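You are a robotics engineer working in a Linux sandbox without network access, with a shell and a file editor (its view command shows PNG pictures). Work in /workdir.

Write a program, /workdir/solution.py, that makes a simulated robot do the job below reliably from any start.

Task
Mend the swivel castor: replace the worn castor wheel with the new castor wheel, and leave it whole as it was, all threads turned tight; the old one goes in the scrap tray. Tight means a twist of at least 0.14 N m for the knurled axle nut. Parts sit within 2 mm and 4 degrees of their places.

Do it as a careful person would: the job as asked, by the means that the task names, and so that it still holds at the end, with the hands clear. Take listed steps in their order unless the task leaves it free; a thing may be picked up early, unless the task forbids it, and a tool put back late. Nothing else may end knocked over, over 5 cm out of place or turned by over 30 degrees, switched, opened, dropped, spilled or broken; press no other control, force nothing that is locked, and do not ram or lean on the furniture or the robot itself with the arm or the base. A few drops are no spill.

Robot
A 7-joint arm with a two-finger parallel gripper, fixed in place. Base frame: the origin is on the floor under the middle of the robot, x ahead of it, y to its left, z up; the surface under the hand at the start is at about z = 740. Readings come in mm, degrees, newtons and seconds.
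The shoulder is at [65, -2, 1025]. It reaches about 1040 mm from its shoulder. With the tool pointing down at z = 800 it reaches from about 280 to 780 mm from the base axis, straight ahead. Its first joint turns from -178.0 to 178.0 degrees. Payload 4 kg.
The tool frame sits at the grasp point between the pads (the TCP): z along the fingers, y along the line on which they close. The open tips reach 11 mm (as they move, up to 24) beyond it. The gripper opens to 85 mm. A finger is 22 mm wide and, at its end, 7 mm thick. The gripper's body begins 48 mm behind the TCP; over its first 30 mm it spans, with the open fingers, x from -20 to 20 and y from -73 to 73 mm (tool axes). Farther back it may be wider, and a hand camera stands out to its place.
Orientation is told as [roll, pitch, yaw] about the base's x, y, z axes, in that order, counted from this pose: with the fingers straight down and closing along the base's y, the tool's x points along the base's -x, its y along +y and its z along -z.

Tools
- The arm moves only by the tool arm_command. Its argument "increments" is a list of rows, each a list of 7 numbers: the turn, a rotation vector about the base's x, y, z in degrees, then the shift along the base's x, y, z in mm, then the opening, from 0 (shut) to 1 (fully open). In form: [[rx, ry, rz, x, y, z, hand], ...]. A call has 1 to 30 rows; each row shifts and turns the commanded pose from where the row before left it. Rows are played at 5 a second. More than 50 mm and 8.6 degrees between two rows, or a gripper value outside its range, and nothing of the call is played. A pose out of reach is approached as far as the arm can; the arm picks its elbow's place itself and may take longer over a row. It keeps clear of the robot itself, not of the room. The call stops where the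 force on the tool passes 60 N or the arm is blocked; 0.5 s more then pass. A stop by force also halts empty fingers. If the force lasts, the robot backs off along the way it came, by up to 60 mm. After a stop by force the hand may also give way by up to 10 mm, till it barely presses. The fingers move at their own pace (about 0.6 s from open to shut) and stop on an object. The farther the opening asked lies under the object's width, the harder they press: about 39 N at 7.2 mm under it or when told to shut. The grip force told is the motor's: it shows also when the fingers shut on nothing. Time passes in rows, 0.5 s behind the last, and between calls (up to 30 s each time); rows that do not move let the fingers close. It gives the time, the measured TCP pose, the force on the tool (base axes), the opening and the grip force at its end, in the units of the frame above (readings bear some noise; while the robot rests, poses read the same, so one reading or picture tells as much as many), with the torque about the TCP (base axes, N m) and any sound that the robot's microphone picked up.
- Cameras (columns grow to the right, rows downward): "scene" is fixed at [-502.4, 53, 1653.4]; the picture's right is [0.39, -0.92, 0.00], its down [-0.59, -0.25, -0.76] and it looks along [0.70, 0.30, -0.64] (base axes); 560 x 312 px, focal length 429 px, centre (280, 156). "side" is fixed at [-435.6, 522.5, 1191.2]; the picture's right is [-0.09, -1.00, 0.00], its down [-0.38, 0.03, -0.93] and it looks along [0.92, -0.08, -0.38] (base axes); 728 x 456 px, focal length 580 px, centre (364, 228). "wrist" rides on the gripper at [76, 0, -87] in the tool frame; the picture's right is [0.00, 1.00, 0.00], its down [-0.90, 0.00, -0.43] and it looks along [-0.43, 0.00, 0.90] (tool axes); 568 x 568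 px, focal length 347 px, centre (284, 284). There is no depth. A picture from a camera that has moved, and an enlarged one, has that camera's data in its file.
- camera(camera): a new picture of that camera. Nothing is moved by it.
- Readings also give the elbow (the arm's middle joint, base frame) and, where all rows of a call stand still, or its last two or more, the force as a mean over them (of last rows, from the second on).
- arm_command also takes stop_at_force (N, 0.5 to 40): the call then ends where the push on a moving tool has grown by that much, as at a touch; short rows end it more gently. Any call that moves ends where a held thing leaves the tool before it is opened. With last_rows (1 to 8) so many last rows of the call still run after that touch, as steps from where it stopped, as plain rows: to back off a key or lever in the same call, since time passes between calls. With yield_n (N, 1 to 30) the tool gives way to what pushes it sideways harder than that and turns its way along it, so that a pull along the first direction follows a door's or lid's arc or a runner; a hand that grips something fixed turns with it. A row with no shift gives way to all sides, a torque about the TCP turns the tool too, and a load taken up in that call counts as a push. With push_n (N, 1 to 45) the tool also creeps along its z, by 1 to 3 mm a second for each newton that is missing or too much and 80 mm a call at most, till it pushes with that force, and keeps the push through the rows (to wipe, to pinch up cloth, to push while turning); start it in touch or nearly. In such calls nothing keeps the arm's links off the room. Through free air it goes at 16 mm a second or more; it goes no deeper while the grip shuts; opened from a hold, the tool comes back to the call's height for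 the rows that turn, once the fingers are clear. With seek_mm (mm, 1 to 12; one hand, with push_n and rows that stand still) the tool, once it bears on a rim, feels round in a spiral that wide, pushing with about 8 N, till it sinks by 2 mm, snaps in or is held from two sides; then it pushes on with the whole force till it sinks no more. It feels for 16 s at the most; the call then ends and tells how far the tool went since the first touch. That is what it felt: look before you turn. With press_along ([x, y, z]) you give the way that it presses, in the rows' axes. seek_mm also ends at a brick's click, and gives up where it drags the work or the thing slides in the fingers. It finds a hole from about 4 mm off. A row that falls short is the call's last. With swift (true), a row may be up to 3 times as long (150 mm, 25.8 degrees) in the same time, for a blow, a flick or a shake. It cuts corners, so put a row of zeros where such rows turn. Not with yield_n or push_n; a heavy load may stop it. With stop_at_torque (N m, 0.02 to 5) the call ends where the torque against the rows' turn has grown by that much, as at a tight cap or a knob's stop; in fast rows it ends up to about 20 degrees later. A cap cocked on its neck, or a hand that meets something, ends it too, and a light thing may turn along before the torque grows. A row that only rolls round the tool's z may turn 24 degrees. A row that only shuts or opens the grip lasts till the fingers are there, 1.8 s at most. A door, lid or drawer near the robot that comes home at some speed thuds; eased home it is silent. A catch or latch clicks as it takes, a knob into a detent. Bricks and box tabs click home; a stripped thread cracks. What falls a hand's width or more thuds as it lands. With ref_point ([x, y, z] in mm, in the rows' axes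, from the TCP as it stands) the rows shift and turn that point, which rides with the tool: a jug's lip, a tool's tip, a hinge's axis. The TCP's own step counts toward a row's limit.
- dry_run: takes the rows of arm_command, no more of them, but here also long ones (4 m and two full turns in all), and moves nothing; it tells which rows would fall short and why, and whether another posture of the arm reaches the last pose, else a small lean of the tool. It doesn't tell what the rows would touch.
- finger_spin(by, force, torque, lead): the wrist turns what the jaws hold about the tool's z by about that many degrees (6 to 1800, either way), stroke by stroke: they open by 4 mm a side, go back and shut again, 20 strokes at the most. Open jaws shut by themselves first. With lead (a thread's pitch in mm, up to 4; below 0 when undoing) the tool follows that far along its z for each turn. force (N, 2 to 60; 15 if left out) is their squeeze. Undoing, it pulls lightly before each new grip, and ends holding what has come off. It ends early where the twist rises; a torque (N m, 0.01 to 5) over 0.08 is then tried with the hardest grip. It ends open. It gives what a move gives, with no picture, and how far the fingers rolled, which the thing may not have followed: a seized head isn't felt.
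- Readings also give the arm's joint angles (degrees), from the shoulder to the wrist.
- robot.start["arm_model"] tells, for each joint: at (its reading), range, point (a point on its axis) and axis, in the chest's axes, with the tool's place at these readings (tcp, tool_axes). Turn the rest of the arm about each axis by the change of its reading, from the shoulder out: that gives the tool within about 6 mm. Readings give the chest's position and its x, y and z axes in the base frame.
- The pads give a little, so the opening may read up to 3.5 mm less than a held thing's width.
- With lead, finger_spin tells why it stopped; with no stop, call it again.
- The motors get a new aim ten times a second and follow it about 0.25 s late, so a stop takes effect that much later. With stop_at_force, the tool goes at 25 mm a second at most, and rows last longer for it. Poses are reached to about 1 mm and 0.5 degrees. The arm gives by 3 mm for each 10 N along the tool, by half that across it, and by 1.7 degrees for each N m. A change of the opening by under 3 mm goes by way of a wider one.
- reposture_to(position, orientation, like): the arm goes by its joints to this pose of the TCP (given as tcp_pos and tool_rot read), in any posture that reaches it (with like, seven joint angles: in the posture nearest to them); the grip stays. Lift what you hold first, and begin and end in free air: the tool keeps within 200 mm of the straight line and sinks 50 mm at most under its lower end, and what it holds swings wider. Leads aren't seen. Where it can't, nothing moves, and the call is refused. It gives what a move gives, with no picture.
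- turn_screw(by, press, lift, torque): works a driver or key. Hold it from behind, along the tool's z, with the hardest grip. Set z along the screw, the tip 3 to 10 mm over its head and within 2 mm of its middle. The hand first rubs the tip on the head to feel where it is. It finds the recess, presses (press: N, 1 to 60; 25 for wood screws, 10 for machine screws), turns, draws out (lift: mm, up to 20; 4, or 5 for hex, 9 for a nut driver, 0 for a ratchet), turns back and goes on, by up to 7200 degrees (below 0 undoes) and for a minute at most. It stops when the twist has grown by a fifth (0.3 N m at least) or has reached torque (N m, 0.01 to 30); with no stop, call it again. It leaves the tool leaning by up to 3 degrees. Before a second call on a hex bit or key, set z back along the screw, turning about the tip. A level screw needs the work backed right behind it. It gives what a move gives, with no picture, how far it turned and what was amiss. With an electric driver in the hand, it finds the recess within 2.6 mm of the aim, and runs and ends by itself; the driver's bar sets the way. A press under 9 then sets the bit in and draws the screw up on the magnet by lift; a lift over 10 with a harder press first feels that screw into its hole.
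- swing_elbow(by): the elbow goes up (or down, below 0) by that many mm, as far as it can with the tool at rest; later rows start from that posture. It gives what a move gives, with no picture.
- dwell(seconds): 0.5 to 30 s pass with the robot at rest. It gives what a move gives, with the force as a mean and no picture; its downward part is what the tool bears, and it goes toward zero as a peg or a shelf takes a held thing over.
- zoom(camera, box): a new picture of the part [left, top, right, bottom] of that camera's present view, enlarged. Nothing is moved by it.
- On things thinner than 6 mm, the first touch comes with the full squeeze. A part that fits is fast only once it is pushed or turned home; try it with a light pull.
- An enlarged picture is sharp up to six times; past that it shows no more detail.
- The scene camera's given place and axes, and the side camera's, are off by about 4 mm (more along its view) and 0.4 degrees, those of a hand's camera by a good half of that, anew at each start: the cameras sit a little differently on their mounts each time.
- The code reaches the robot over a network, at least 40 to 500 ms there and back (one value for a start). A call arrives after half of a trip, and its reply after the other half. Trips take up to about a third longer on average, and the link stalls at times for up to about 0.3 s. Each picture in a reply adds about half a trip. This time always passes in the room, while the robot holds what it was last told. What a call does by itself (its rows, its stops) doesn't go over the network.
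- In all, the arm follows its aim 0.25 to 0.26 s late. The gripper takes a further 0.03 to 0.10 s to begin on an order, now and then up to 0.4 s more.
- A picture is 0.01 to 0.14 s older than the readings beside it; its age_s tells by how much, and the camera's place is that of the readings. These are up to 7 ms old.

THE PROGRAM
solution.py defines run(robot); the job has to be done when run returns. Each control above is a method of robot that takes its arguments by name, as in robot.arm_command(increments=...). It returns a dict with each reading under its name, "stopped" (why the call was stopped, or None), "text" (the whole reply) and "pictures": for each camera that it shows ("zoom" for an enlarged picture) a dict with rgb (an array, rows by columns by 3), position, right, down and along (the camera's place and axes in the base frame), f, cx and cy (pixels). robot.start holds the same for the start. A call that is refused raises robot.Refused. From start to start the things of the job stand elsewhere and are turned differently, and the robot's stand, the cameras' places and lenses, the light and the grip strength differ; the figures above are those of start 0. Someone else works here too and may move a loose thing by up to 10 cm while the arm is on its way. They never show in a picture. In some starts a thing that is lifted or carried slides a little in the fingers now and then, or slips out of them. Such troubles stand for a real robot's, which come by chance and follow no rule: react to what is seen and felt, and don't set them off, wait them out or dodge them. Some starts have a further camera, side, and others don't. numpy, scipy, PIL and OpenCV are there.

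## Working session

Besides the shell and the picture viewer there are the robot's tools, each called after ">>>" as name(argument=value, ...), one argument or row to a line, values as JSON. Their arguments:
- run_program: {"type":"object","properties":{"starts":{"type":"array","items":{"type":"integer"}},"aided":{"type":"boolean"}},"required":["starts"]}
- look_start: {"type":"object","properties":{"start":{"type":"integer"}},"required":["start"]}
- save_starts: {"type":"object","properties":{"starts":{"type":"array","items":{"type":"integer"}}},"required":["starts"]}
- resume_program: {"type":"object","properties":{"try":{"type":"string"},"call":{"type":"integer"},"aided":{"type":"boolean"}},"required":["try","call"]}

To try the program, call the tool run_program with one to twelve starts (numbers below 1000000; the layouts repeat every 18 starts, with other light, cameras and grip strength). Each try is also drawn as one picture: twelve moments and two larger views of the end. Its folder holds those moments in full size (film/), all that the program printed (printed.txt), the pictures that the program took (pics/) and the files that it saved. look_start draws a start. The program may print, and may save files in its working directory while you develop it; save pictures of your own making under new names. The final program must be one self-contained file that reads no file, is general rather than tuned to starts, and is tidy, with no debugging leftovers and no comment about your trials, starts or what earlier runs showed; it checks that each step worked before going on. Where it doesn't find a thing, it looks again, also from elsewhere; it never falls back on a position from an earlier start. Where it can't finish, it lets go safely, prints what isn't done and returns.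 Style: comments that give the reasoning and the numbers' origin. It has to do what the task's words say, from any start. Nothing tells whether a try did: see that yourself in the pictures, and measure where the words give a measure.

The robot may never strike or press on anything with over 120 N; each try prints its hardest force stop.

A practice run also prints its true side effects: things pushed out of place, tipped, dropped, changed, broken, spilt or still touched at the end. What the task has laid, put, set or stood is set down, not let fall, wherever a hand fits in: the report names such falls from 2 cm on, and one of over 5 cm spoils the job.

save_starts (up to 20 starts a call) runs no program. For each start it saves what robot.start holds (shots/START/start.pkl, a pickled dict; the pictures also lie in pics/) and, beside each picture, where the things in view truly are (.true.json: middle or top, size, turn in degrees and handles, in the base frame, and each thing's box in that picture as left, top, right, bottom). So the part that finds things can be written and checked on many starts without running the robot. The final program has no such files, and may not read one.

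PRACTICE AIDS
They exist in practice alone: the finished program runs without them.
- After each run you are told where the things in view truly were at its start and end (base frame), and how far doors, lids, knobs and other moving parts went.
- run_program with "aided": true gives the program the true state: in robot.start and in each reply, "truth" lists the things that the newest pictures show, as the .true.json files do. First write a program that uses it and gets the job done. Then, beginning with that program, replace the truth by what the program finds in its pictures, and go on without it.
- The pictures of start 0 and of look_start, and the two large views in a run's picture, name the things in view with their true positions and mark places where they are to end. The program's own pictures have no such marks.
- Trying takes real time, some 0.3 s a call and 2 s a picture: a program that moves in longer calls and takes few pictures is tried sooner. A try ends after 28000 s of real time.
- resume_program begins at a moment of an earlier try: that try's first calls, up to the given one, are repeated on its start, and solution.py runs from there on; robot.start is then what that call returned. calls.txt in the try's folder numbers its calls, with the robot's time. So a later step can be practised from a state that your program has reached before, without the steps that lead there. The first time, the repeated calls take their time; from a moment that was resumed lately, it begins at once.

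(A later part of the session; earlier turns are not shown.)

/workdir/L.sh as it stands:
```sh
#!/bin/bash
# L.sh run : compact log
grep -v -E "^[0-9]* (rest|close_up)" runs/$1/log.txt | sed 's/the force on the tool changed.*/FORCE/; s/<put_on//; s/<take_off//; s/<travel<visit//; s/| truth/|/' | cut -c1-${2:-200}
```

```bash
cd /workdir && ./L.sh 017_start2 330 | sed -n 45,125p
```

```text
      castor 0.73 [530.3    0.08 823.09]
      castor 0.76 [529.99   0.24 823.34]
      castor 0.71 [530.09  -0.08 823.27]
      castor 0.93 [530.2    0.32 825.91]
      castor 0.97 [530.12   0.03 825.86]
      castor 0.95 [530.33   0.36 825.69]
      castor 0.77 [530.05   0.19 825.54]
      castor 0.72 [530.3    0.09 825.59]
      castor 0.75 [529.98   0.25 825.83]
      castor 0.71 [530.09  -0.08 825.76]
      cal [530.14   0.08 825.61] [ 0.39 -2.46 -2.69  0.11 -0.08  0.03  0.67] [530.0, 0.0, 817.0]
      tray [ 570.14 -197.92  771.81] [570.0, -200.0, 744.0]
42 move<rise<search<map_table<survey 56.1 [529.8, 0.2, 939.9] [0.2, 0.0, -89.5] F [-0.6, 0.2, -1.0] Tz 0.02 w 0.0 25.6 j7 66.5 
43 move<search<map_table<survey 57.4 [530.5, 0.3, 1030.1] [0.0, -0.1, -89.4] F [-0.6, 0.0, -0.6] Tz 0.02 w 85.2 0.1 j7 70.8 
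46 picture<sightings<search<map_table<survey camera {'camera': 'wrist'}
      sight new wheel (24.833333333333332, 5) OK sup 0.75 [412.44 -46.4  767.51] tilt 0.0 | [412.0, -46.0, 754.0] [740.0, 768.0] 0
      sight new wheel (24.833333333333332, 5) no sup 0.07 [332.84 112.94 773.85] tilt 0.0 | [412.0, -46.0, 754.0] [740.0, 768.0] 0
      sight new wheel (24.833333333333332, 45, 35) no sup 0.00 [330.95 136.49 839.06] tilt 30.1 | [412.0, -46.0, 754.0] [740.0, 768.0] 0
      sight new wheel (24.833333333333332, 5) no sup 0.51 [530.06   0.12 797.09] tilt 0.0 | [412.0, -46.0, 754.0] [740.0, 768.0] 0
      sight new wheel (24.833333333333332, 45, 35) no sup 0.51 [530.07   0.12 797.11] tilt 0.1 | [412.0, -46.0, 754.0] [740.0, 768.0] 0
      sight new wheel (24.833333333333332, 5) no sup 0.12 [775.3  -60.43 752.21] tilt 0.0 | [412.0, -46.0, 754.0] [740.0, 768.0] 0
      sight new wheel (24.833333333333332, 45, 35) no sup 0.28 [743.26 -48.62 781.02] tilt 53.2 | [412.0, -46.0, 754.0] [740.0, 768.0] 0
55 move<search<map_table<survey 69.2 [411.4, -21.7, 959.9] [0.0, -0.2, -89.4] F [0.0, 0.0, 0.2] Tz -0.02 w 85.2 0.1 j7 74.2 
      sight new wheel (5, 3, 0, 0.6) OK sup 0.82 [411.78 -46.1  767.95] tilt 0.0 | [412.0, -46.0, 754.0] [740.0, 768.0] 0
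      sight new wheel (5,) OK sup 0.81 [411.78 -46.15 767.81] tilt 0.0 | [412.0, -46.0, 754.0] [740.0, 768.0] 0
58 move<visit<locate 73.6 [530.3, 0.7, 872.2] [-0.2, 0.1, -89.9] F [0.62, 0.02, -0.46] Tz 0.0 w 50.0 0.0 j7 63.3 
      sight hub cap (1, 3, 0, 0.35) OK sup 1.00 [530.13   0.33 825.54] tilt 0.0 | [530.0, 0.0, 817.0] [808.0, 826.0] 0
      sight hub cap (1,) OK sup 1.00 [530.13   0.38 825.61] tilt 0.0 | [530.0, 0.0, 817.0] [808.0, 826.0] 0
62 move<pick 77.8 [530.9, 0.3, 853.7] [-0.2, 0.1, -89.9] F [-0.5, 0.1, -0.2] Tz 0.03 w 50.0 0.1 j7 62.3 
      sight hub cap (1, 3, 0, 0.35) OK sup 1.00 [530.06   0.24 825.59] tilt 0.0 | [530.0, 0.0, 817.0] [808.0, 826.0] 0
      sight hub cap (1,) OK sup 1.00 [530.06   0.26 825.61] tilt 0.0 | [530.0, 0.0, 817.0] [808.0, 826.0] 0
65 move<settle<pick 80.9 [529.0, 0.8, 833.1] [-0.1, -0.3, -89.5] F [0.0, 0.1, -0.9] Tz 0.0 w 50.0 0.1 j7 59.9 
66 move<settle<pick 81.8 [529.9, -0.4, 833.4] [0.0, -0.2, -89.6] F [0.2, 0.4, 0.3] Tz 0.02 w 50.0 0.1 j7 60.1 
67 jaws<pick 83.4 [529.9, -0.3, 833.4] [0.0, -0.2, -89.6] F [0.31, 0.09, 0.17] Tz -0.01 w 34.2 35.4 j7 60.1 
68 move<pick 85.0 [531.3, 0.0, 854.2] [0.0, -0.2, -89.6] F [0.5, -0.2, 0.6] Tz -0.03 w 34.2 36.1 j7 61.5 ['heard: pop']
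69 move<carry<set_down 87.4 [502.6, 110.7, 801.5] [0.2, 0.3, -89.6] F [-0.7, 0.3, 0.3] Tz 0.0 w 34.2 35.7 j7 44.5 
      sight hub cap (3, 4, 5) OK sup 1.00 [502.63 110.74 793.39] tilt 1.2 | [503.0, 111.0, 786.0] [777.0, 795.0] 1
73 move<set_down 92.0 [501.6, 109.5, 769.3] [0.3, 0.3, -89.6] F [0.1, 0.3, 0.3] Tz 0.02 w 34.2 36.2 j7 42.4 
74 move<set_down 93.6 [501.8, 109.1, 765.4] [0.2, 0.3, -89.6] F [0.3, 0.2, -0.2] Tz 0.03 w 34.2 35.7 j7 42.2 ["stopped in row 5: FORCE
75 jaws<release<set_down 95.1 [501.9, 109.1, 765.4] [0.3, 0.3, -89.6] F [0.08, -0.09, 0.05] Tz -0.02 w 50.1 0.1 j7 42.2 
76 move<visit<confirm 96.1 [502.9, 110.3, 806.3] [-0.2, 0.0, -89.6] F [0.3, -0.6, -0.4] Tz 0.0 w 50.1 0.1 j7 45.3 
      sight hub cap (10, 3, 0, 0.6) OK sup 0.96 [502.08 108.96 756.28] tilt 0.0 | [502.0, 109.0, 749.0] [740.0, 757.0] 0
      sight hub cap (10,) no sup 0.78 [502.16 109.48 757.21] tilt 0.0 | [502.0, 109.0, 749.0] [740.0, 757.0] 0
80 move<visit<locate 100.9 [528.7, -0.8, 870.2] [-0.1, -0.1, -89.6] F [-0.5, -0.2, -0.3] Tz 0.01 w 40.1 0.0 j7 63.9 
      sight axle nut (1, 3, 0, 0.35) OK sup 0.80 [529.82   0.68 820.81] tilt 0.0 | [530.0, 0.0, 814.0] [808.0, 820.0] 0
      sight axle nut (1,) OK sup 0.78 [529.83   0.19 819.91] tilt 0.0 | [530.0, 0.0, 814.0] [808.0, 820.0] 0
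84 move<pick 105.3 [531.0, 1.4, 849.3] [-0.1, -0.1, -89.6] F [-0.1, 0.2, -0.6] Tz -0.03 w 40.1 0.0 j7 62.5 
      sight axle nut (1, 3, 0, 0.35) OK sup 0.86 [530.17   0.43 820.29] tilt 0.0 | [530.0, 0.0, 814.0] [808.0, 820.0] 0
      sight axle nut (1,) OK sup 0.88 [530.18   0.18 819.91] tilt 0.0 | [530.0, 0.0, 814.0] [808.0, 820.0] 0
88 move<settle<pick 109.5 [529.5, -0.6, 833.7] [-0.1, -0.1, -89.6] F [-0.6, 0.0, 0.5] Tz 0.04 w 40.1 0.2 j7 61.1 
89 move<settle<pick 110.3 [529.9, -0.6, 834.5] [0.0, -0.1, -89.6] F [-0.2, 0.6, 1.1] Tz 0.01 w 40.1 0.1 j7 61.1 
90 move<settle<pick 111.1 [529.8, -0.5, 833.4] [-0.1, -0.1, -89.6] F [0.0, -0.5, -0.5] Tz 0.01 w 40.1 0.0 j7 61.1 
      keys ['stopped', 'text', 'clock', 'tcp_pos', 'tool_rot', 'contact_force', 'mean force', 'torque', 'gripper_width', 'finger_force', 'joint angles', 'elbow', 'chest position', 'chest axes', 'fingers rolled', 'strokes', 'truth', 'pictures']
91 spin<unscrew<pick 185.9 [530.2, 0.1, 836.8] [0.4, 0.4, 30.0] F [-0.23, -0.03, 0.21] Tz -0.02 w 34.2 0.0 j7 169.1 ['fingers rolled: -840.0', 'strokes: 6']
      keys ['stopped', 'text', 'clock', 'tcp_pos', 'tool_rot', 'contact_force', 'mean force', 'torque', 'gripper_width', 'finger_force', 'joint angles', 'elbow', 'chest position', 'chest axes', 'fingers rolled', 'strokes', 'truth', 'pictures']
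92 spin<unscrew<pick 254.2 [530.3, 0.6, 840.5] [-0.3, 0.8, 29.7] F [-0.03, -0.1, 0.04] Tz 0.0 w 34.2 0.0 j7 170.4 ['fingers rolled: -720.0', 'strokes: 5']
      keys ['stopped', 'text', 'clock', 'tcp_pos', 'tool_rot', 'contact_force', 'torque', 'gripper_width', 'finger_force', 'joint angles', 'elbow', 'chest position', 'chest axes', 'fingers rolled', 'strokes', 'truth', 'pictures']
93 spin<unscrew<pick 320.6 [531.1, -0.2, 848.5] [-1.1, 0.9, 29.5] F [0.1, 0.3, -0.4] Tz 0.01 w 22.1 35.9 j7 170.0 ['fingers rolled: -720.0', 'strokes: 5', 'stopped: it has come off its thread and is still held']
94 jaws<pick 321.8 [531.0, -0.1, 848.3] [-1.1, 0.9, 29.5] F [0.01, -0.1, -0.31] Tz 0.0 w 22.1 35.8 j7 170.0 
95 move<pick 325.1 [530.2, 0.1, 851.8] [-0.5, -0.2, -66.0] F [0.0, -0.3, -0.2] Tz 0.0 w 0.0 26.1 j7 91.2 ['stopped in row 14: the held thing left the tool; the commanded pose is now the measured one']
PRINT Trying to take off the axle nut: the axle nut has left the fingers.
97 move<rise<back_off 327.2 [530.7, 1.4, 896.5] [-0.4, -0.2, -66.0] F [0.3, -0.2, 0.1] Tz -0.01 w 0.0 25.8 j7 93.5 
98 move<rise<search<locate 328.2 [529.6, 0.5, 938.9] [-0.4, -0.2, -66.0] F [-0.6, 0.2, 0.2] Tz 0.03 w 0.0 25.8 j7 95.7 
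99 move<search<locate 329.6 [531.4, 1.6, 1028.1] [0.0, -0.2, -89.8] F [0.2, 0.3, 0.6] Tz 0.02 w 85.3 0.1 j7 77.8 
102 picture<sightings<search<locate camera {'camera': 'wrist'}
      sight axle nut (11.833333333333334, 5) no sup 0.00 [ 364.52 -272.81  757.53] tilt 0.0 | [530.0, 0.0, 822.0] [816.0, 828.0] 0
      sight axle nut (11.833333333333334, 45, 35) no sup 0.00 [ 393.89 -202.12  825.86] tilt 48.2 | [530.0, 0.0, 822.0] [816.0, 828.0] 0
      sight axle nut (11.833333333333334, 5) no sup 0.00 [ 699.27 -164.1   755.2 ] tilt 0.0 | [530.0, 0.0, 822.0] [816.0, 828.0] 0
      sight axle nut (11.833333333333334, 45, 35) no sup 0.00 [ 659.16 -106.35  842.87] tilt 31.3 | [530.0, 0.0, 822.0] [816.0, 828.0] 0
      sight axle nut (11.833333333333334, 5) no sup 0.27 [531.22 -16.93 753.78] tilt 0.0 | [530.0, 0.0, 822.0] [816.0, 828.0] 0
      sight axle nut (11.833333333333334, 45, 35) OK sup 0.61 [530.12   1.14 831.03] tilt 18.7 | [530.0, 0.0, 822.0] [816.0, 828.0] 0
      sight axle nut (11.833333333333334, 5) no sup 0.12 [ 540.61 -123.4   723.  ] tilt 0.0 | [530.0, 0.0, 822.0] [816.0, 828.0] 0
      sight axle nut (11.833333333333334, 45, 35) no sup 0.25 [539.95 -73.2  827.88] tilt 49.0 | [530.0, 0.0, 822.0] [816.0, 828.0] 0
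111 move<search<locate 340.1 [530.5, 26.2, 957.6] [-0.1, 0.0, -89.8] F [0.5, -0.4, -0.3] Tz -0.02 w 85.3 0.0 j7 72.8 
      sight axle nut (1, 3, 8, 0.35) OK sup 0.92 [530.15   1.08 828.59] tilt 1.1 | [530.0, 0.0, 822.0] [816.0, 828.0] 0
115 move<visit<locate 345.2 [529.2, -1.5, 878.5] [0.0, 0.1, -89.8] F [0.32, -0.27, -0.59] Tz 0.02 w 39.6 0.0 j7 73.2 
      sight axle nut (1, 3, 0, 0.35) OK sup 0.87 [529.88   0.6  828.31] tilt 0.0 | [530.0, 0.0, 822.0] [816.0, 828.0] 0
      sight axle nut (1,) OK sup 0.87 [529.87   0.74 828.59] tilt 0.0 | [530.0, 0.0, 822.0] [816.0, 828.0] 0
119 move<pick 349.6 [529.8, -0.4, 858.9] [0.0, 0.1, -89.8] F [0.2, -1.2, 0.2] Tz 0.02 w 39.6 0.0 j7 72.2 
      sight axle nut (1, 3, 0, 0.35) OK sup 0.88 [530.03   0.69 828.04] tilt 0.0 | [530.0, 0.0, 822.0] [816.0, 828.0] 0
      sight axle nut (1,) OK sup 0.89 [530.01   1.01 828.59] tilt 0.0 | [530.0, 0.0, 822.0] [816.0, 828.0] 0
```

```bash
cd /workdir && ./L.sh 017_start16 260 | tail -48; echo; ./L.sh 017_start16 260 | grep -n "axle nut" | head -20
```

```text
      sight axle nut (5,) OK sup 0.83 [496.2   31.73 751.91] tilt 0.0 | [496.0, 32.0, 746.0] [740.0, 752.0] 0
257 move<visit<locate 634.2 [496.3, 32.1, 802.1] [-0.1, 0.0, -84.7] F [-1.1, -0.7, 0.8] Tz 0.0 w 40.3 0.1 j7 72.0 
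      sight axle nut (10, 3, 0, 0.6) OK sup 0.91 [495.94  31.89 752.08] tilt 0.0 | [496.0, 32.0, 746.0] [740.0, 752.0] 0
      sight axle nut (10,) OK sup 0.91 [495.95  31.8  751.91] tilt 0.0 | [496.0, 32.0, 746.0] [740.0, 752.0] 0
260 move<pick 638.6 [495.8, 32.1, 780.6] [-0.1, 0.0, -84.7] F [0.0, -0.1, 0.3] Tz 0.0 w 40.3 0.1 j7 70.8 
      sight axle nut (4, 3, 0, 0.6) OK sup 0.93 [495.9   31.81 751.79] tilt 0.0 | [496.0, 32.0, 746.0] [740.0, 752.0] 0
      sight axle nut (4,) OK sup 0.93 [495.89  31.89 751.91] tilt 0.0 | [496.0, 32.0, 746.0] [740.0, 752.0] 0
264 move<settle<pick 644.2 [494.4, 31.5, 776.8] [0.1, 0.0, -84.7] F [-1.2, 0.0, 1.4] Tz -0.01 w 40.3 0.2 j7 70.6 ["stopped in row 3: FORCE
PRINT Trying to fit the axle nut: the hand met something.
265 move<rise<back_off 645.7 [495.9, 31.5, 895.1] [0.2, 0.0, -84.7] F [-0.3, -0.3, 0.1] Tz 0.02 w 40.3 0.1 j7 76.4 
266 move<visit<locate 647.3 [496.2, 31.6, 801.7] [-0.4, 0.1, -84.3] F [-0.7, 0.5, -0.3] Tz 0.0 w 40.3 0.0 j7 72.2 
      sight axle nut (10, 3, 0, 0.6) OK sup 0.90 [495.96  31.83 752.19] tilt 0.0 | [496.0, 32.0, 746.0] [740.0, 752.0] 0
      sight axle nut (10,) OK sup 0.90 [495.98  31.69 751.91] tilt 0.0 | [496.0, 32.0, 746.0] [740.0, 752.0] 0
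270 move<pick 653.3 [496.3, 32.1, 781.5] [-0.4, 0.1, -84.3] F [-0.8, 0.1, -0.3] Tz 0.01 w 40.3 0.1 j7 71.0 
      sight axle nut (4, 3, 0, 0.6) OK sup 0.93 [495.65  31.96 751.92] tilt 0.0 | [496.0, 32.0, 746.0] [740.0, 752.0] 0
      sight axle nut (4,) OK sup 0.93 [495.65  31.96 751.91] tilt 0.0 | [496.0, 32.0, 746.0] [740.0, 752.0] 0
273 move<settle<pick 657.3 [493.8, 32.1, 776.7] [-0.1, 0.1, -84.3] F [-1.2, 0.3, 1.6] Tz 0.02 w 40.3 0.0 j7 70.6 ["stopped in row 3: FORCE
PRINT Trying to fit the axle nut: the hand met something.
274 move<rise<back_off 659.0 [495.4, 31.4, 894.6] [0.2, 0.0, -84.3] F [-0.4, 0.2, 0.3] Tz -0.01 w 40.3 0.1 j7 76.5 
275 move<visit<locate 660.6 [496.0, 31.9, 802.4] [-0.2, 0.0, -84.8] F [-0.6, -0.5, -0.9] Tz -0.01 w 40.3 0.0 j7 71.3 
      sight axle nut (10, 3, 0, 0.6) OK sup 0.88 [496.08  31.71 752.04] tilt 0.0 | [496.0, 32.0, 746.0] [740.0, 752.0] 0
      sight axle nut (10,) OK sup 0.88 [496.09  31.65 751.91] tilt 0.0 | [496.0, 32.0, 746.0] [740.0, 752.0] 0
279 move<pick 666.5 [496.0, 31.9, 781.8] [-0.2, 0.0, -84.8] F [-0.1, -0.3, -0.2] Tz 0.0 w 40.3 0.2 j7 70.3 
      sight axle nut (4, 3, 0, 0.6) OK sup 0.92 [495.78  31.77 751.95] tilt 0.0 | [496.0, 32.0, 746.0] [740.0, 752.0] 0
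      sight axle nut (4,) OK sup 0.92 [495.79  31.75 751.91] tilt 0.0 | [496.0, 32.0, 746.0] [740.0, 752.0] 0
283 move<settle<pick 672.1 [494.6, 31.5, 776.4] [0.0, 0.0, -84.8] F [-0.8, -0.5, 2.1] Tz 0.01 w 40.3 0.1 j7 69.8 ["stopped in row 4: FORCE
PRINT Trying to fit the axle nut: the hand met something.
284 move<rise<back_off 673.7 [495.4, 31.5, 896.1] [0.1, 0.0, -84.7] F [0.3, 0.4, 0.4] Tz 0.02 w 40.3 0.1 j7 76.0 
285 move<visit<locate 675.3 [496.8, 32.1, 801.2] [-0.1, 0.0, -84.3] F [0.2, 0.5, 0.6] Tz 0.03 w 40.3 0.0 j7 71.4 
      sight axle nut (10, 3, 0, 0.6) OK sup 0.91 [495.57  31.78 752.04] tilt 0.0 | [496.0, 32.0, 746.0] [740.0, 752.0] 0
      sight axle nut (10,) OK sup 0.91 [495.58  31.71 751.91] tilt 0.0 | [496.0, 32.0, 746.0] [740.0, 752.0] 0
289 move<pick 681.1 [495.6, 32.8, 781.6] [-0.1, 0.0, -84.3] F [-0.3, -0.1, -0.2] Tz -0.01 w 40.3 0.1 j7 70.1 
      sight axle nut (4, 3, 0, 0.6) OK sup 0.91 [495.87  31.83 752.01] tilt 0.0 | [496.0, 32.0, 746.0] [740.0, 752.0] 0
      sight axle nut (4,) OK sup 0.91 [495.88  31.77 751.91] tilt 0.0 | [496.0, 32.0, 746.0] [740.0, 752.0] 0
292 move<settle<pick 685.2 [494.0, 31.7, 776.2] [0.1, 0.0, -84.3] F [-1.6, 0.0, 2.1] Tz 0.02 w 40.3 0.0 j7 69.8 ["stopped in row 3: FORCE
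PRINT Trying to fit the axle nut: the hand met something.
293 move<rise<back_off 686.8 [496.9, 31.0, 896.8] [0.1, 0.0, -84.3] F [0.6, -0.4, -0.3] Tz -0.01 w 40.3 0.1 j7 76.2 
294 move<visit<locate 688.5 [494.9, 32.3, 800.8] [-0.4, 0.1, -84.8] F [-0.1, -0.5, 0.3] Tz 0.03 w 40.3 0.0 j7 70.7 
      sight axle nut (10, 3, 0, 0.6) OK sup 0.89 [495.88  31.93 751.88] tilt 0.0 | [496.0, 32.0, 746.0] [740.0, 752.0] 0
      sight axle nut (10,) OK sup 0.89 [495.88  31.95 751.91] tilt 0.0 | [496.0, 32.0, 746.0] [740.0, 752.0] 0
298 move<pick 694.2 [494.8, 32.3, 780.8] [-0.4, 0.1, -84.9] F [-0.3, -0.3, 0.6] Tz 0.0 w 40.3 0.0 j7 69.6 
      sight axle nut (4, 3, 0, 0.6) OK sup 0.91 [495.67  31.72 752.06] tilt 0.0 | [496.0, 32.0, 746.0] [740.0, 752.0] 0
      sight axle nut (4,) OK sup 0.91 [495.68  31.62 751.91] tilt 0.0 | [496.0, 32.0, 746.0] [740.0, 752.0] 0
302 move<settle<pick 699.8 [494.1, 31.5, 776.2] [0.3, -0.3, -84.4] F [-2.5, -0.5, 3.9] Tz 0.0 w 40.3 0.0 j7 69.0 ["stopped in row 4: FORCE
PRINT Trying to fit the axle nut: the hand met something.
303 move<rise<back_off 701.3 [497.3, 32.2, 896.4] [0.2, -0.3, -84.4] F [0.3, 0.1, 0.0] Tz -0.01 w 40.3 0.1 j7 75.5 
304 move<rise<let_go 702.7 [497.0, 33.1, 954.3] [0.2, -0.3, -84.4] F [0.4, -0.5, -0.2] Tz 0.02 w 40.3 0.1 j7 78.1 
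PRINT Not done: fit the axle nut; fit the hub cap.

88:      sight axle nut (1, 3, 0, 0.35) OK sup 0.78 [579.92  50.32 820.87] tilt 0.0 | [580.0, 50.0, 814.0] [808.0, 820.0] 0
89:      sight axle nut (1,) OK sup 0.77 [579.96  49.86 820.01] tilt 0.0 | [580.0, 50.0, 814.0] [808.0, 820.0] 0
91:      sight axle nut (1, 3, 0, 0.35) OK sup 0.86 [579.76  50.19 820.53] tilt 0.0 | [580.0, 50.0, 814.0] [808.0, 820.0] 0
92:      sight axle nut (1,) OK sup 0.85 [579.79  49.87 820.01] tilt 0.0 | [580.0, 50.0, 814.0] [808.0, 820.0] 0
103:      sight axle nut (3, 4, 5) OK sup 0.91 [485.78 115.69 788.69] tilt 2.0 | [486.0, 116.0, 783.0] [776.0, 789.0] 2
108:      sight axle nut (10, 3, 0, 0.6) OK sup 0.89 [485.71 114.21 752.26] tilt 0.0 | [486.0, 114.0, 746.0] [740.0, 752.0] 0
109:      sight axle nut (10,) OK sup 0.89 [485.73 114.03 751.91] tilt 0.0 | [486.0, 114.0, 746.0] [740.0, 752.0] 0
224:      sight axle nut (10, 3, 0, 0.6) no sup 0.00 [485.94 113.8  751.91] tilt 0.0 | [486.0, 114.0, 746.0] [740.0, 752.0] 0
225:      sight axle nut (10,) no sup 0.00 [485.94 113.8  751.91] tilt 0.0 | [486.0, 114.0, 746.0] [740.0, 752.0] 0
229:      sight axle nut (11.833333333333334, 5) OK sup 0.74 [496.51  31.76 751.32] tilt 0.0 | [496.0, 32.0, 746.0] [740.0, 752.0] 0
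230:      sight axle nut (11.833333333333334, 5) no sup 0.11 [ 686.44 -157.47  740.31] tilt 0.0 | [496.0, 32.0, 746.0] [740.0, 752.0] 0
231:      sight axle nut (11.833333333333334, 45, 35) no sup 0.45 [ 685.97 -153.73  747.57] tilt 50.8 | [496.0, 32.0, 746.0] [740.0, 752.0] 0
232:      sight axle nut (11.833333333333334, 5) no sup 0.06 [ 543.94 -195.85  743.49] tilt 0.0 | [496.0, 32.0, 746.0] [740.0, 752.0] 0
233:      sight axle nut (11.833333333333334, 45, 35) no sup 0.27 [ 526.35 -115.31  825.24] tilt 42.2 | [496.0, 32.0, 746.0] [740.0, 752.0] 0
234:      sight axle nut (11.833333333333334, 5) no sup 0.15 [ 534.29 -196.99  742.69] tilt 0.0 | [496.0, 32.0, 746.0] [740.0, 752.0] 0
235:      sight axle nut (11.833333333333334, 45, 35) no sup 0.35 [ 557.1  -286.28  660.98] tilt 49.5 | [496.0, 32.0, 746.0] [740.0, 752.0] 0
237:      sight axle nut (5, 3, 0, 0.6) OK sup 0.83 [496.18  31.86 752.31] tilt 0.0 | [496.0, 32.0, 746.0] [740.0, 752.0] 0
238:      sight axle nut (5,) OK sup 0.83 [496.2   31.73 751.91] tilt 0.0 | [496.0, 32.0, 746.0] [740.0, 752.0] 0
240:      sight axle nut (10, 3, 0, 0.6) OK sup 0.91 [495.94  31.89 752.08] tilt 0.0 | [496.0, 32.0, 746.0] [740.0, 752.0] 0
241:      sight axle nut (10,) OK sup 0.91 [495.95  31.8  751.91] tilt 0.0 | [496.0, 32.0, 746.0] [740.0, 752.0] 0
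```

```bash
cd /workdir && ./L.sh 017_start10 230 | grep -B34 -A12 "PRINT Trying" | cut -c1-210
```

```text
187 jaws<release<set_down<scrap 516.0 [610.2, 366.0, 786.0] [-0.2, -0.1, -35.8] F [0.06, 0.1, 0.05] Tz -0.03 w 44.6 0.0 j7 98.1 
188 move<visit<confirm<scrap 517.3 [609.8, 365.5, 821.4] [-0.1, -0.1, -35.8] F [0.2, 0.1, 0.1] Tz 0.0 w 44.6 0.0 j7 98.7 
      sight worn wheel (10, 3, 0, 0.6) OK sup 0.75 [610.34 366.12 771.28] tilt 0.0 | [610.0, 366.0, 758.0] [744.0, 772.0] 0
      sight worn wheel (10,) OK sup 0.67 [610.11 366.29 771.91] tilt 0.0 | [610.0, 366.0, 758.0] [744.0, 772.0] 0
191 move<visit<locate 524.2 [225.2, 527.1, 818.3] [0.2, 0.0, -35.9] F [0.7, 0.2, 0.7] Tz -0.04 w 44.6 0.0 j7 53.5 
      sight new wheel (10, 3, 0, 0.6) OK sup 0.76 [226.23 527.38 767.44] tilt 0.0 | [226.0, 527.0, 754.0] [740.0, 768.0] 0
      sight new wheel (10,) OK sup 0.71 [226.05 527.52 767.91] tilt 0.0 | [226.0, 527.0, 754.0] [740.0, 768.0] 0
195 move<pick 530.0 [226.4, 528.5, 797.1] [0.2, 0.0, -35.9] F [0.2, -0.9, -0.4] Tz 0.0 w 44.6 0.2 j7 53.0 
      sight new wheel (4, 3, 0, 0.6) OK sup 0.71 [226.02 527.41 767.63] tilt 0.0 | [226.0, 527.0, 754.0] [740.0, 768.0] 0
      sight new wheel (4,) OK sup 0.68 [225.89 527.51 767.91] tilt 0.0 | [226.0, 527.0, 754.0] [740.0, 768.0] 0
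199 move<settle<pick 535.5 [225.8, 527.5, 779.5] [0.1, 0.0, -35.9] F [0.2, 0.2, -0.2] Tz 0.0 w 44.6 0.1 j7 52.4 
200 move<settle<pick 536.6 [225.7, 529.1, 781.4] [0.2, 0.0, -35.9] F [-0.2, 0.1, 0.4] Tz -0.01 w 44.6 0.0 j7 52.4 
201 move<settle<pick 537.7 [225.8, 527.7, 780.9] [0.2, 0.0, -35.9] F [-0.3, -0.6, 0.5] Tz -0.02 w 44.6 0.1 j7 52.4 
202 jaws<pick 539.4 [225.6, 528.4, 781.9] [-0.4, 0.3, -35.8] F [-0.11, -0.26, 1.74] Tz 0.0 w 34.5 38.7 j7 53.0 
203 move<pick 540.8 [224.9, 528.7, 790.6] [-0.5, 0.2, -35.8] F [1.2, -0.4, -1.7] Tz 0.0 w 34.5 38.5 j7 53.2 
204 move<carry 544.3 [408.3, 481.7, 876.3] [-0.3, 0.0, -35.7] F [0.13, 0.25, -1.34] Tz 0.01 w 34.5 38.9 j7 75.4 
      sight new wheel (3, 4, 5) OK sup 0.76 [408.9  481.11 862.02] tilt 0.4 | [409.0, 481.0, 849.0] [834.0, 863.0] 0
207 move<settle 548.1 [409.4, 481.7, 867.0] [-0.2, 0.0, -35.7] F [0.9, -0.5, -2.4] Tz 0.02 w 34.5 38.5 j7 75.3 
208 move<settle 549.2 [409.2, 481.7, 866.0] [-0.2, 0.0, -35.7] F [0.1, 0.6, -2.0] Tz 0.0 w 34.5 38.3 j7 75.3 
209 move 553.4 [409.0, 480.8, 819.1] [-0.1, 0.2, -35.7] F [-1.0, 2.8, -3.9] Tz 0.0 w 34.5 38.2 j7 74.2 ["stopped in row 17: FORCE
210 move 556.7 [410.3, 478.8, 877.5] [-0.1, 0.2, -35.7] F [-0.7, 0.2, -1.1] Tz 0.03 w 34.5 38.3 j7 75.8 
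211 move<carry 557.9 [410.3, 481.2, 873.5] [0.1, -0.2, -35.7] F [0.8, -0.8, -1.9] Tz -0.02 w 34.5 38.7 j7 75.3 
      sight new wheel (3, 4, 5) OK sup 0.75 [411.02 480.73 859.74] tilt 0.8 | [411.0, 480.0, 846.0] [832.0, 861.0] 1
215 move<settle 563.0 [409.0, 482.6, 865.2] [0.1, -0.3, -35.7] F [0.1, -0.1, -2.3] Tz 0.03 w 34.5 38.8 j7 74.9 
216 move<settle 564.1 [408.6, 481.3, 865.3] [0.1, -0.3, -35.7] F [-0.3, 0.0, -1.0] Tz 0.03 w 34.5 38.4 j7 74.9 
217 move<settle 565.2 [408.9, 482.4, 865.0] [0.1, -0.3, -35.7] F [0.4, -0.4, -1.1] Tz 0.0 w 34.5 38.8 j7 74.9 
218 move<settle 566.3 [410.4, 482.5, 866.3] [0.1, -0.2, -35.7] F [0.8, -0.1, -1.3] Tz -0.02 w 34.5 38.6 j7 75.1 
219 move 569.5 [409.6, 482.4, 839.0] [0.0, -0.2, -35.7] F [-1.1, -0.7, -1.3] Tz 0.0 w 34.5 38.3 j7 74.4 ["stopped in row 11: FORCE
220 move 571.9 [409.8, 482.4, 875.9] [0.1, -0.2, -35.7] F [0.2, -0.3, -1.6] Tz 0.01 w 34.5 38.6 j7 75.3 
221 move<carry 573.0 [410.1, 481.0, 874.5] [-0.1, 0.1, -36.0] F [-0.1, -0.6, -1.2] Tz 0.03 w 34.5 38.3 j7 75.3 
      sight new wheel (3, 4, 5) OK sup 0.75 [410.74 480.54 860.11] tilt 0.5 | [411.0, 480.0, 847.0] [832.0, 861.0] 0
224 move<settle 576.7 [409.2, 481.5, 865.8] [0.0, 0.0, -36.0] F [-0.5, -0.5, -1.8] Tz -0.01 w 34.5 38.3 j7 74.9 
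225 move 579.9 [409.5, 482.6, 838.7] [-0.1, 0.0, -36.0] F [-0.6, 0.2, -0.5] Tz 0.01 w 34.5 38.5 j7 74.3 ["stopped in row 11: FORCE
226 move 582.3 [408.9, 482.7, 876.0] [0.0, 0.0, -36.0] F [0.1, -0.1, -2.1] Tz -0.02 w 34.5 38.3 j7 75.2 
PRINT Trying to fit the new wheel: the new wheel stops 27 mm over its seat.
227 move<carry<set_down<back_off 585.5 [468.2, 317.9, 814.4] [0.0, 0.0, -35.9] F [0.1, -0.5, -1.7] Tz 0.02 w 34.5 38.7 j7 85.3 
      sight new wheel (3, 4, 5) OK sup 0.77 [468.84 317.04 800.23] tilt 0.5 | [469.0, 317.0, 787.0] [772.0, 801.0] 0
231 move<set_down<back_off 591.5 [466.7, 318.2, 785.4] [-0.1, 0.0, -36.0] F [-0.4, -0.3, -2.5] Tz -0.01 w 34.5 38.3 j7 84.0 
232 move<set_down<back_off 593.4 [465.8, 319.3, 782.2] [-0.1, 0.0, -36.0] F [0.9, 0.5, 0.1] Tz -0.01 w 34.5 38.9 j7 83.7 ["stopped in row 5: FORCE
233 jaws<release<set_down<back_off 595.0 [464.9, 319.4, 782.1] [-0.1, 0.0, -36.0] F [0.12, 0.16, -0.18] Tz 0.04 w 43.8 0.1 j7 83.6 
234 move<rise<back_off 596.7 [465.3, 317.2, 894.2] [0.0, 0.0, -36.0] F [-1.0, 0.3, -0.5] Tz 0.03 w 43.8 0.1 j7 88.0 
235 move<visit<locate 598.0 [466.5, 320.3, 821.2] [-0.2, 0.0, -36.0] F [0.6, 0.1, 0.0] Tz -0.03 w 43.8 0.0 j7 85.1 
      sight new wheel (10, 3, 0, 0.6) OK sup 0.76 [466.31 318.59 767.43] tilt 0.0 | [467.0, 319.0, 754.0] [740.0, 768.0] 0
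      sight new wheel (10,) OK sup 0.71 [466.12 318.74 767.91] tilt 0.0 | [467.0, 319.0, 754.0] [740.0, 768.0] 0
239 move<pick 603.7 [466.2, 318.1, 795.9] [-0.2, 0.0, -36.0] F [0.0, 0.2, 0.4] Tz 0.0 w 43.8 0.0 j7 84.1 
      sight new wheel (4, 3, 0, 0.6) OK sup 0.74 [466.26 318.64 767.53] tilt 0.0 | [467.0, 319.0, 754.0] [740.0, 768.0] 0
      sight new wheel (4,) OK sup 0.69 [466.08 318.77 767.91] tilt 0.0 | [467.0, 319.0, 754.0] [740.0, 768.0] 0
```

```bash
cd /workdir && for s in 5 6; do ./L.sh 017_start$s 230 | grep -B14 -A3 "PRINT Trying" | cut -c1-210; echo; done;  ./L.sh 017_start2 300 | grep spin | sed -n 4,8p
```

```text
325 move<visit<locate 848.2 [610.4, 110.3, 805.8] [0.1, 0.1, 91.1] F [0.2, 0.6, 0.0] Tz 0.04 w 50.1 0.1 j7 -85.7 
      sight hub cap (10, 3, 0, 0.6) OK sup 0.92 [608.09 109.38 756.41] tilt 0.0 | [608.0, 109.0, 749.0] [740.0, 757.0] 0
      sight hub cap (10,) OK sup 0.78 [608.21 108.95 757.21] tilt 0.0 | [608.0, 109.0, 749.0] [740.0, 757.0] 0
329 move<pick 853.3 [608.3, 108.4, 786.0] [0.1, 0.1, 91.1] F [-0.5, -0.8, -0.3] Tz -0.01 w 50.1 0.0 j7 -84.9 
      sight hub cap (4, 3, 0, 0.6) OK sup 0.96 [608.31 110.44 755.  ] tilt 0.0 | [608.0, 109.0, 749.0] [740.0, 757.0] 0
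      sight hub cap (4,) no sup 0.76 [608.42 108.73 757.21] tilt 0.0 | [608.0, 109.0, 749.0] [740.0, 757.0] 0
333 move<settle<pick 858.4 [608.1, 110.3, 763.8] [-0.3, -0.1, 91.1] F [0.9, 0.2, 0.0] Tz 0.01 w 50.1 0.0 j7 -84.3 
334 move<settle<pick 859.4 [608.0, 110.2, 763.7] [-0.3, -0.1, 91.1] F [0.7, 0.7, 0.9] Tz 0.0 w 50.1 0.0 j7 -84.3 
335 move<settle<pick 860.4 [608.1, 110.3, 763.9] [0.1, 0.1, 91.1] F [0.5, -0.1, 0.7] Tz -0.04 w 50.1 0.0 j7 -84.6 
336 move<settle<pick 861.4 [608.1, 110.4, 762.5] [0.1, 0.1, 91.1] F [0.3, -0.6, 0.9] Tz 0.01 w 50.1 0.1 j7 -84.5 
337 jaws<pick 863.0 [607.3, 110.6, 763.3] [0.0, 0.1, 91.1] F [0.51, -0.4, 0.91] Tz -0.03 w 33.8 37.9 j7 -84.6 
338 move<pick 864.4 [608.3, 110.6, 771.9] [0.0, 0.1, 91.1] F [0.4, 0.7, -0.3] Tz 0.02 w 33.8 37.2 j7 -84.8 
339 move<carry 867.2 [581.8, 0.6, 854.4] [0.0, 0.1, 91.1] F [-0.13, -0.14, -0.04] Tz -0.01 w 33.8 37.4 j7 -74.7 
      sight hub cap (3, 4, 5) OK sup 0.98 [581.85  -0.7  848.22] tilt 0.8 | [582.0, -1.0, 840.0] [831.0, 849.0] 0
PRINT Trying to fit the hub cap: the hub cap has slid in the fingers.
342 move<carry<set_down<back_off 872.0 [609.1, 111.7, 804.0] [0.0, 0.0, 91.0] F [0.0, 1.0, -0.3] Tz 0.01 w 33.8 37.7 j7 -85.7 
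      sight hub cap (3, 4, 5) OK sup 1.00 [609.13 110.72 798.04] tilt 0.4 | [609.0, 111.0, 790.0] [781.0, 799.0] 0
346 move<set_down<back_off 877.6 [607.8, 111.1, 767.8] [0.0, 0.0, 91.0] F [-0.5, 1.3, -0.5] Tz 0.0 w 33.8 37.8 j7 -84.6 

      sight axle nut (1,) OK sup 0.76 [629.84 -50.06 820.01] tilt 0.0 | [630.0, -50.0, 814.0] [808.0, 820.0] 0
277 move<visit<locate 727.2 [659.6, 58.6, 807.1] [0.1, -0.1, -94.0] F [0.5, -0.5, 1.0] Tz -0.01 w 51.0 0.1 j7 68.1 
      sight hub cap (10, 3, 0, 0.6) OK sup 1.00 [658.13  58.63 753.8 ] tilt 0.0 | [658.0, 61.0, 749.0] [740.0, 757.0] 0
      sight hub cap (10,) no sup 0.62 [658.27  60.52 757.31] tilt 0.0 | [658.0, 61.0, 749.0] [740.0, 757.0] 0
281 move<pick 731.4 [657.2, 58.6, 781.4] [0.0, -0.1, -94.0] F [0.8, -0.5, 0.0] Tz 0.03 w 51.0 0.1 j7 67.6 
      sight hub cap (4, 3, 0, 0.6) OK sup 0.95 [658.06  60.21 756.02] tilt 0.0 | [658.0, 61.0, 749.0] [740.0, 757.0] 0
      sight hub cap (4,) OK sup 0.85 [657.97  58.44 753.8 ] tilt 0.0 | [658.0, 61.0, 749.0] [740.0, 757.0] 0
284 move<settle<pick 734.2 [658.2, 57.7, 762.1] [0.0, -0.1, -94.0] F [0.2, 0.4, -0.2] Tz 0.03 w 51.0 0.1 j7 67.4 
285 move<settle<pick 735.1 [658.4, 57.8, 762.6] [0.0, -0.1, -94.0] F [-0.6, -0.4, 0.5] Tz -0.03 w 51.0 0.1 j7 67.4 
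286 move<settle<pick 735.9 [658.2, 57.8, 761.5] [0.0, -0.1, -94.0] F [-0.6, 0.0, -0.8] Tz -0.01 w 51.0 0.1 j7 67.4 
287 jaws<pick 737.5 [658.6, 57.8, 763.3] [0.1, 0.0, -94.0] F [-0.44, 0.0, 2.38] Tz 0.0 w 33.9 23.0 j7 67.5 
288 move<pick 738.7 [658.0, 59.1, 771.8] [0.1, -0.1, -94.0] F [0.4, 0.1, 0.1] Tz -0.01 w 33.9 22.2 j7 67.4 
289 move<carry 741.4 [629.4, -49.7, 853.5] [-0.1, 0.1, -94.5] F [-0.32, -0.62, 0.22] Tz -0.02 w 33.9 23.0 j7 78.1 
      sight hub cap (3, 4, 5) OK sup 1.00 [629.56 -47.11 847.  ] tilt 0.5 | [630.0, -47.0, 839.0] [830.0, 848.0] 1
PRINT Trying to fit the hub cap: the hub cap has slid in the fingers.
292 move<carry<set_down<back_off 745.2 [657.9, 61.0, 803.9] [-0.1, 0.1, -94.5] F [0.9, -0.3, -0.8] Tz 0.01 w 33.9 22.6 j7 67.8 
      sight hub cap (3, 4, 5) OK sup 1.00 [657.87  63.2  797.66] tilt 0.3 | [658.0, 64.0, 790.0] [781.0, 799.0] 0
296 move<set_down<back_off 750.0 [658.2, 58.2, 767.9] [-0.1, 0.2, -94.5] F [0.4, 0.8, 0.4] Tz 0.0 w 33.9 23.4 j7 67.5 

124 spin<unscrew<pick 388.9 [531.4, -0.4, 843.5] [0.1, -0.3, -26.8] F [-0.04, -0.28, -0.27] Tz 0.01 w 34.8 0.2 j7 123.1 ['fingers rolled: -204.0', 'strokes: 4', 'stopped: it turns too hard, or the strokes slip, at about 0.38 N m']
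125 spin<unscrew<pick 466.4 [531.6, 1.2, 846.7] [0.6, -0.2, 31.1] F [0.01, -0.03, 0.0] Tz 0.0 w 34.5 0.0 j7 171.4 ['fingers rolled: -780.0', 'strokes: 5']
126 spin<unscrew<pick 545.7 [530.7, 0.6, 851.8] [-1.4, 0.2, -137.8] F [0.03, -0.16, 1.52] Tz 0.0 w 0.1 28.9 j7 34.0 ['fingers rolled: -552.0', 'strokes: 5', 'stopped: the grip shut on nothing']
127 spin<unscrew<pick 547.8 [530.8, 0.6, 851.8] [-1.4, 0.3, -137.8] F [-0.14, -0.11, 0.27] Tz -0.01 w 0.1 29.3 j7 34.0 ['fingers rolled: 0.0', 'strokes: 0', 'stopped: the jaws are shut, and hold nothing']
128 spin<unscrew<pick 550.0 [530.8, 0.6, 851.8] [-1.4, 0.3, -137.8] F [-0.04, 0.14, 0.19] Tz -0.01 w 0.1 28.9 j7 34.0 ['fingers rolled: 0.0', 'strokes: 0', 'stopped: the jaws are shut, and hold nothing']
```

```bash
cd /workdir && grep -l -i "left the tool" runs/*/*.txt | head -30; grep -h -i "left the tool" runs/*/log.txt | cut -c1-220; ls runs | tr '\n' ' '
```

```text
runs/011_start0/printed.txt
runs/014_start0/log.txt
runs/014_start11/log.txt
runs/017_start2/log.txt
117 move<set_down<take_off 345.6 [228.3, 391.5, 782.3] [0.3, 0.2, -25.6] F [-0.3, -0.4, 0.8] Tz -0.01 w 0.2 j7 58.6 ['stopped in row 7: the held thing left the tool; the commanded pose is now the measured one']
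102 move<carry<set_down<take_off 322.3 [577.3, 44.1, 854.2] [-0.2, 0.0, -49.7] F [0.8, 0.2, -0.3] Tz 0.01 w 0.2 j7 105.9 ['stopped in row 10: the held thing left the tool; the commanded pose is now the measured one']
95 move<pick<take_off 325.1 [530.2, 0.1, 851.8] [-0.5, -0.2, -66.0] F [0.0, -0.3, -0.2] Tz 0.0 w 0.0 26.1 j7 91.2 ['stopped in row 14: the held thing left the tool; the commanded pose is now the measured one']
002_start3 003_start4 004_start4 005_start4 006_start4 007_start4 008_start4 009_start4 010_start14 010_start2 011_start0 011_start1 011_start14 011_start5 011_start7 011_start8 013_start0 013_start1 013_start14 013_start8 014_start0 014_start1 014_start10 014_start11 014_start12 014_start13 014_start14 014_start3 014_start4 014_start6 014_start8 014_start9 015_start6 016_start6 017_start10 017_start13 017_start15 017_start16 017_start17 017_start2 017_start5 017_start6 017_start7 # notes (dev only)
```

```bash
cd /workdir && ls runs/017_start16/ runs/017_start16/film; ls runs/017_start16/pics | grep png | tr '\n' ' '; cat mont.py; cat ed.py
```

```text
runs/017_start16/:
calls.txt
film
film.png
log.txt
map.png
meta2.json
pics
printed.txt
solution.py

runs/017_start16/film:
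00_0s.png
01_20s.png
02_42s.png
03_62s.png
04_85s.png
05_104s.png
06_134s.png
07_287s.png
08_417s.png
09_488s.png
10_604s.png
11_703s.png
000_scene.png 000_side.png 000_wrist.png 003_scene.png 005_zoom.png 007_zoom.png 011_wrist.png 013_zoom.png 018_wrist.png 021_zoom.png 025_wrist.png 027_zoom.png 032_zoom.png 037_zoom.png 041_zoom.png 046_zoom.png 057_wrist.png 060_zoom.png 062_zoom.png 065_zoom.png 067_zoom.png 071_zoom.png 075_zoom.png 080_zoom.png 089_zoom.png 097_zoom.png 102_zoom.png 107_zoom.png 120_zoom.png 128_zoom.png 131_zoom.png 135_zoom.png 143_zoom.png 150_zoom.png 154_zoom.png 157_zoom.png 165_zoom.png 173_zoom.png 176_zoom.png 179_zoom.png 188_wrist.png 191_zoom.png 199_zoom.png 203_zoom.png 206_zoom.png 212_zoom.png 221_zoom.png 225_zoom.png 228_zoom.png 235_zoom.png 244_zoom.png 248_zoom.png 252_zoom.png 259_zoom.png 268_zoom.png 273_zoom.png 278_wrist.png 280_zoom.png 282_zoom.png 284_zoom.png 286_zoom.png 290_zoom.png 293_zoom.png 298_zoom.png 304_zoom.png 307_zoom.png 313_zoom.png 317_zoom.png 324_zoom.png 327_zoom.png 333_zoom.png 337_zoom.png import sys
from PIL import Image
# usage: mont.py out cols width files...
out,cols,w=sys.argv[1],int(sys.argv[2]),int(sys.argv[3]); fs=sys.argv[4:]
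ims=[Image.open(f).convert('RGB') for f in fs]
ims=[i.resize((w,int(i.height*w/i.width)),Image.LANCZOS) for i in ims]
rows=[ims[i:i+cols] for i in range(0,len(ims),cols)]
H=sum(max(i.height for i in r) for r in rows)
M=Image.new('RGB',(w*cols,H)); y=0
for r in rows:
    for k,i in enumerate(r): M.paste(i,(k*w,y))
    y+=max(i.height for i in r)
M.save(out)
def sub(f,*pairs):
    s=open(f).read()
    for a,b in zip(pairs[::2],pairs[1::2]):
        assert s.count(a)==1,(s.count(a),a)
        s=s.replace(a,b)
    open(f,'w').write(s)
def span(f,a,b,new):
    s=open(f).read(); i=s.index(a); j=s.index(b,i+1) if b else len(s)
    open(f,'w').write(s[:i]+new+s[j:])
P,V,C,A,J='src/20_parts.py','src/30_vision.py','src/40_colour.py','src/50_arm.py','src/60_job.py'
```

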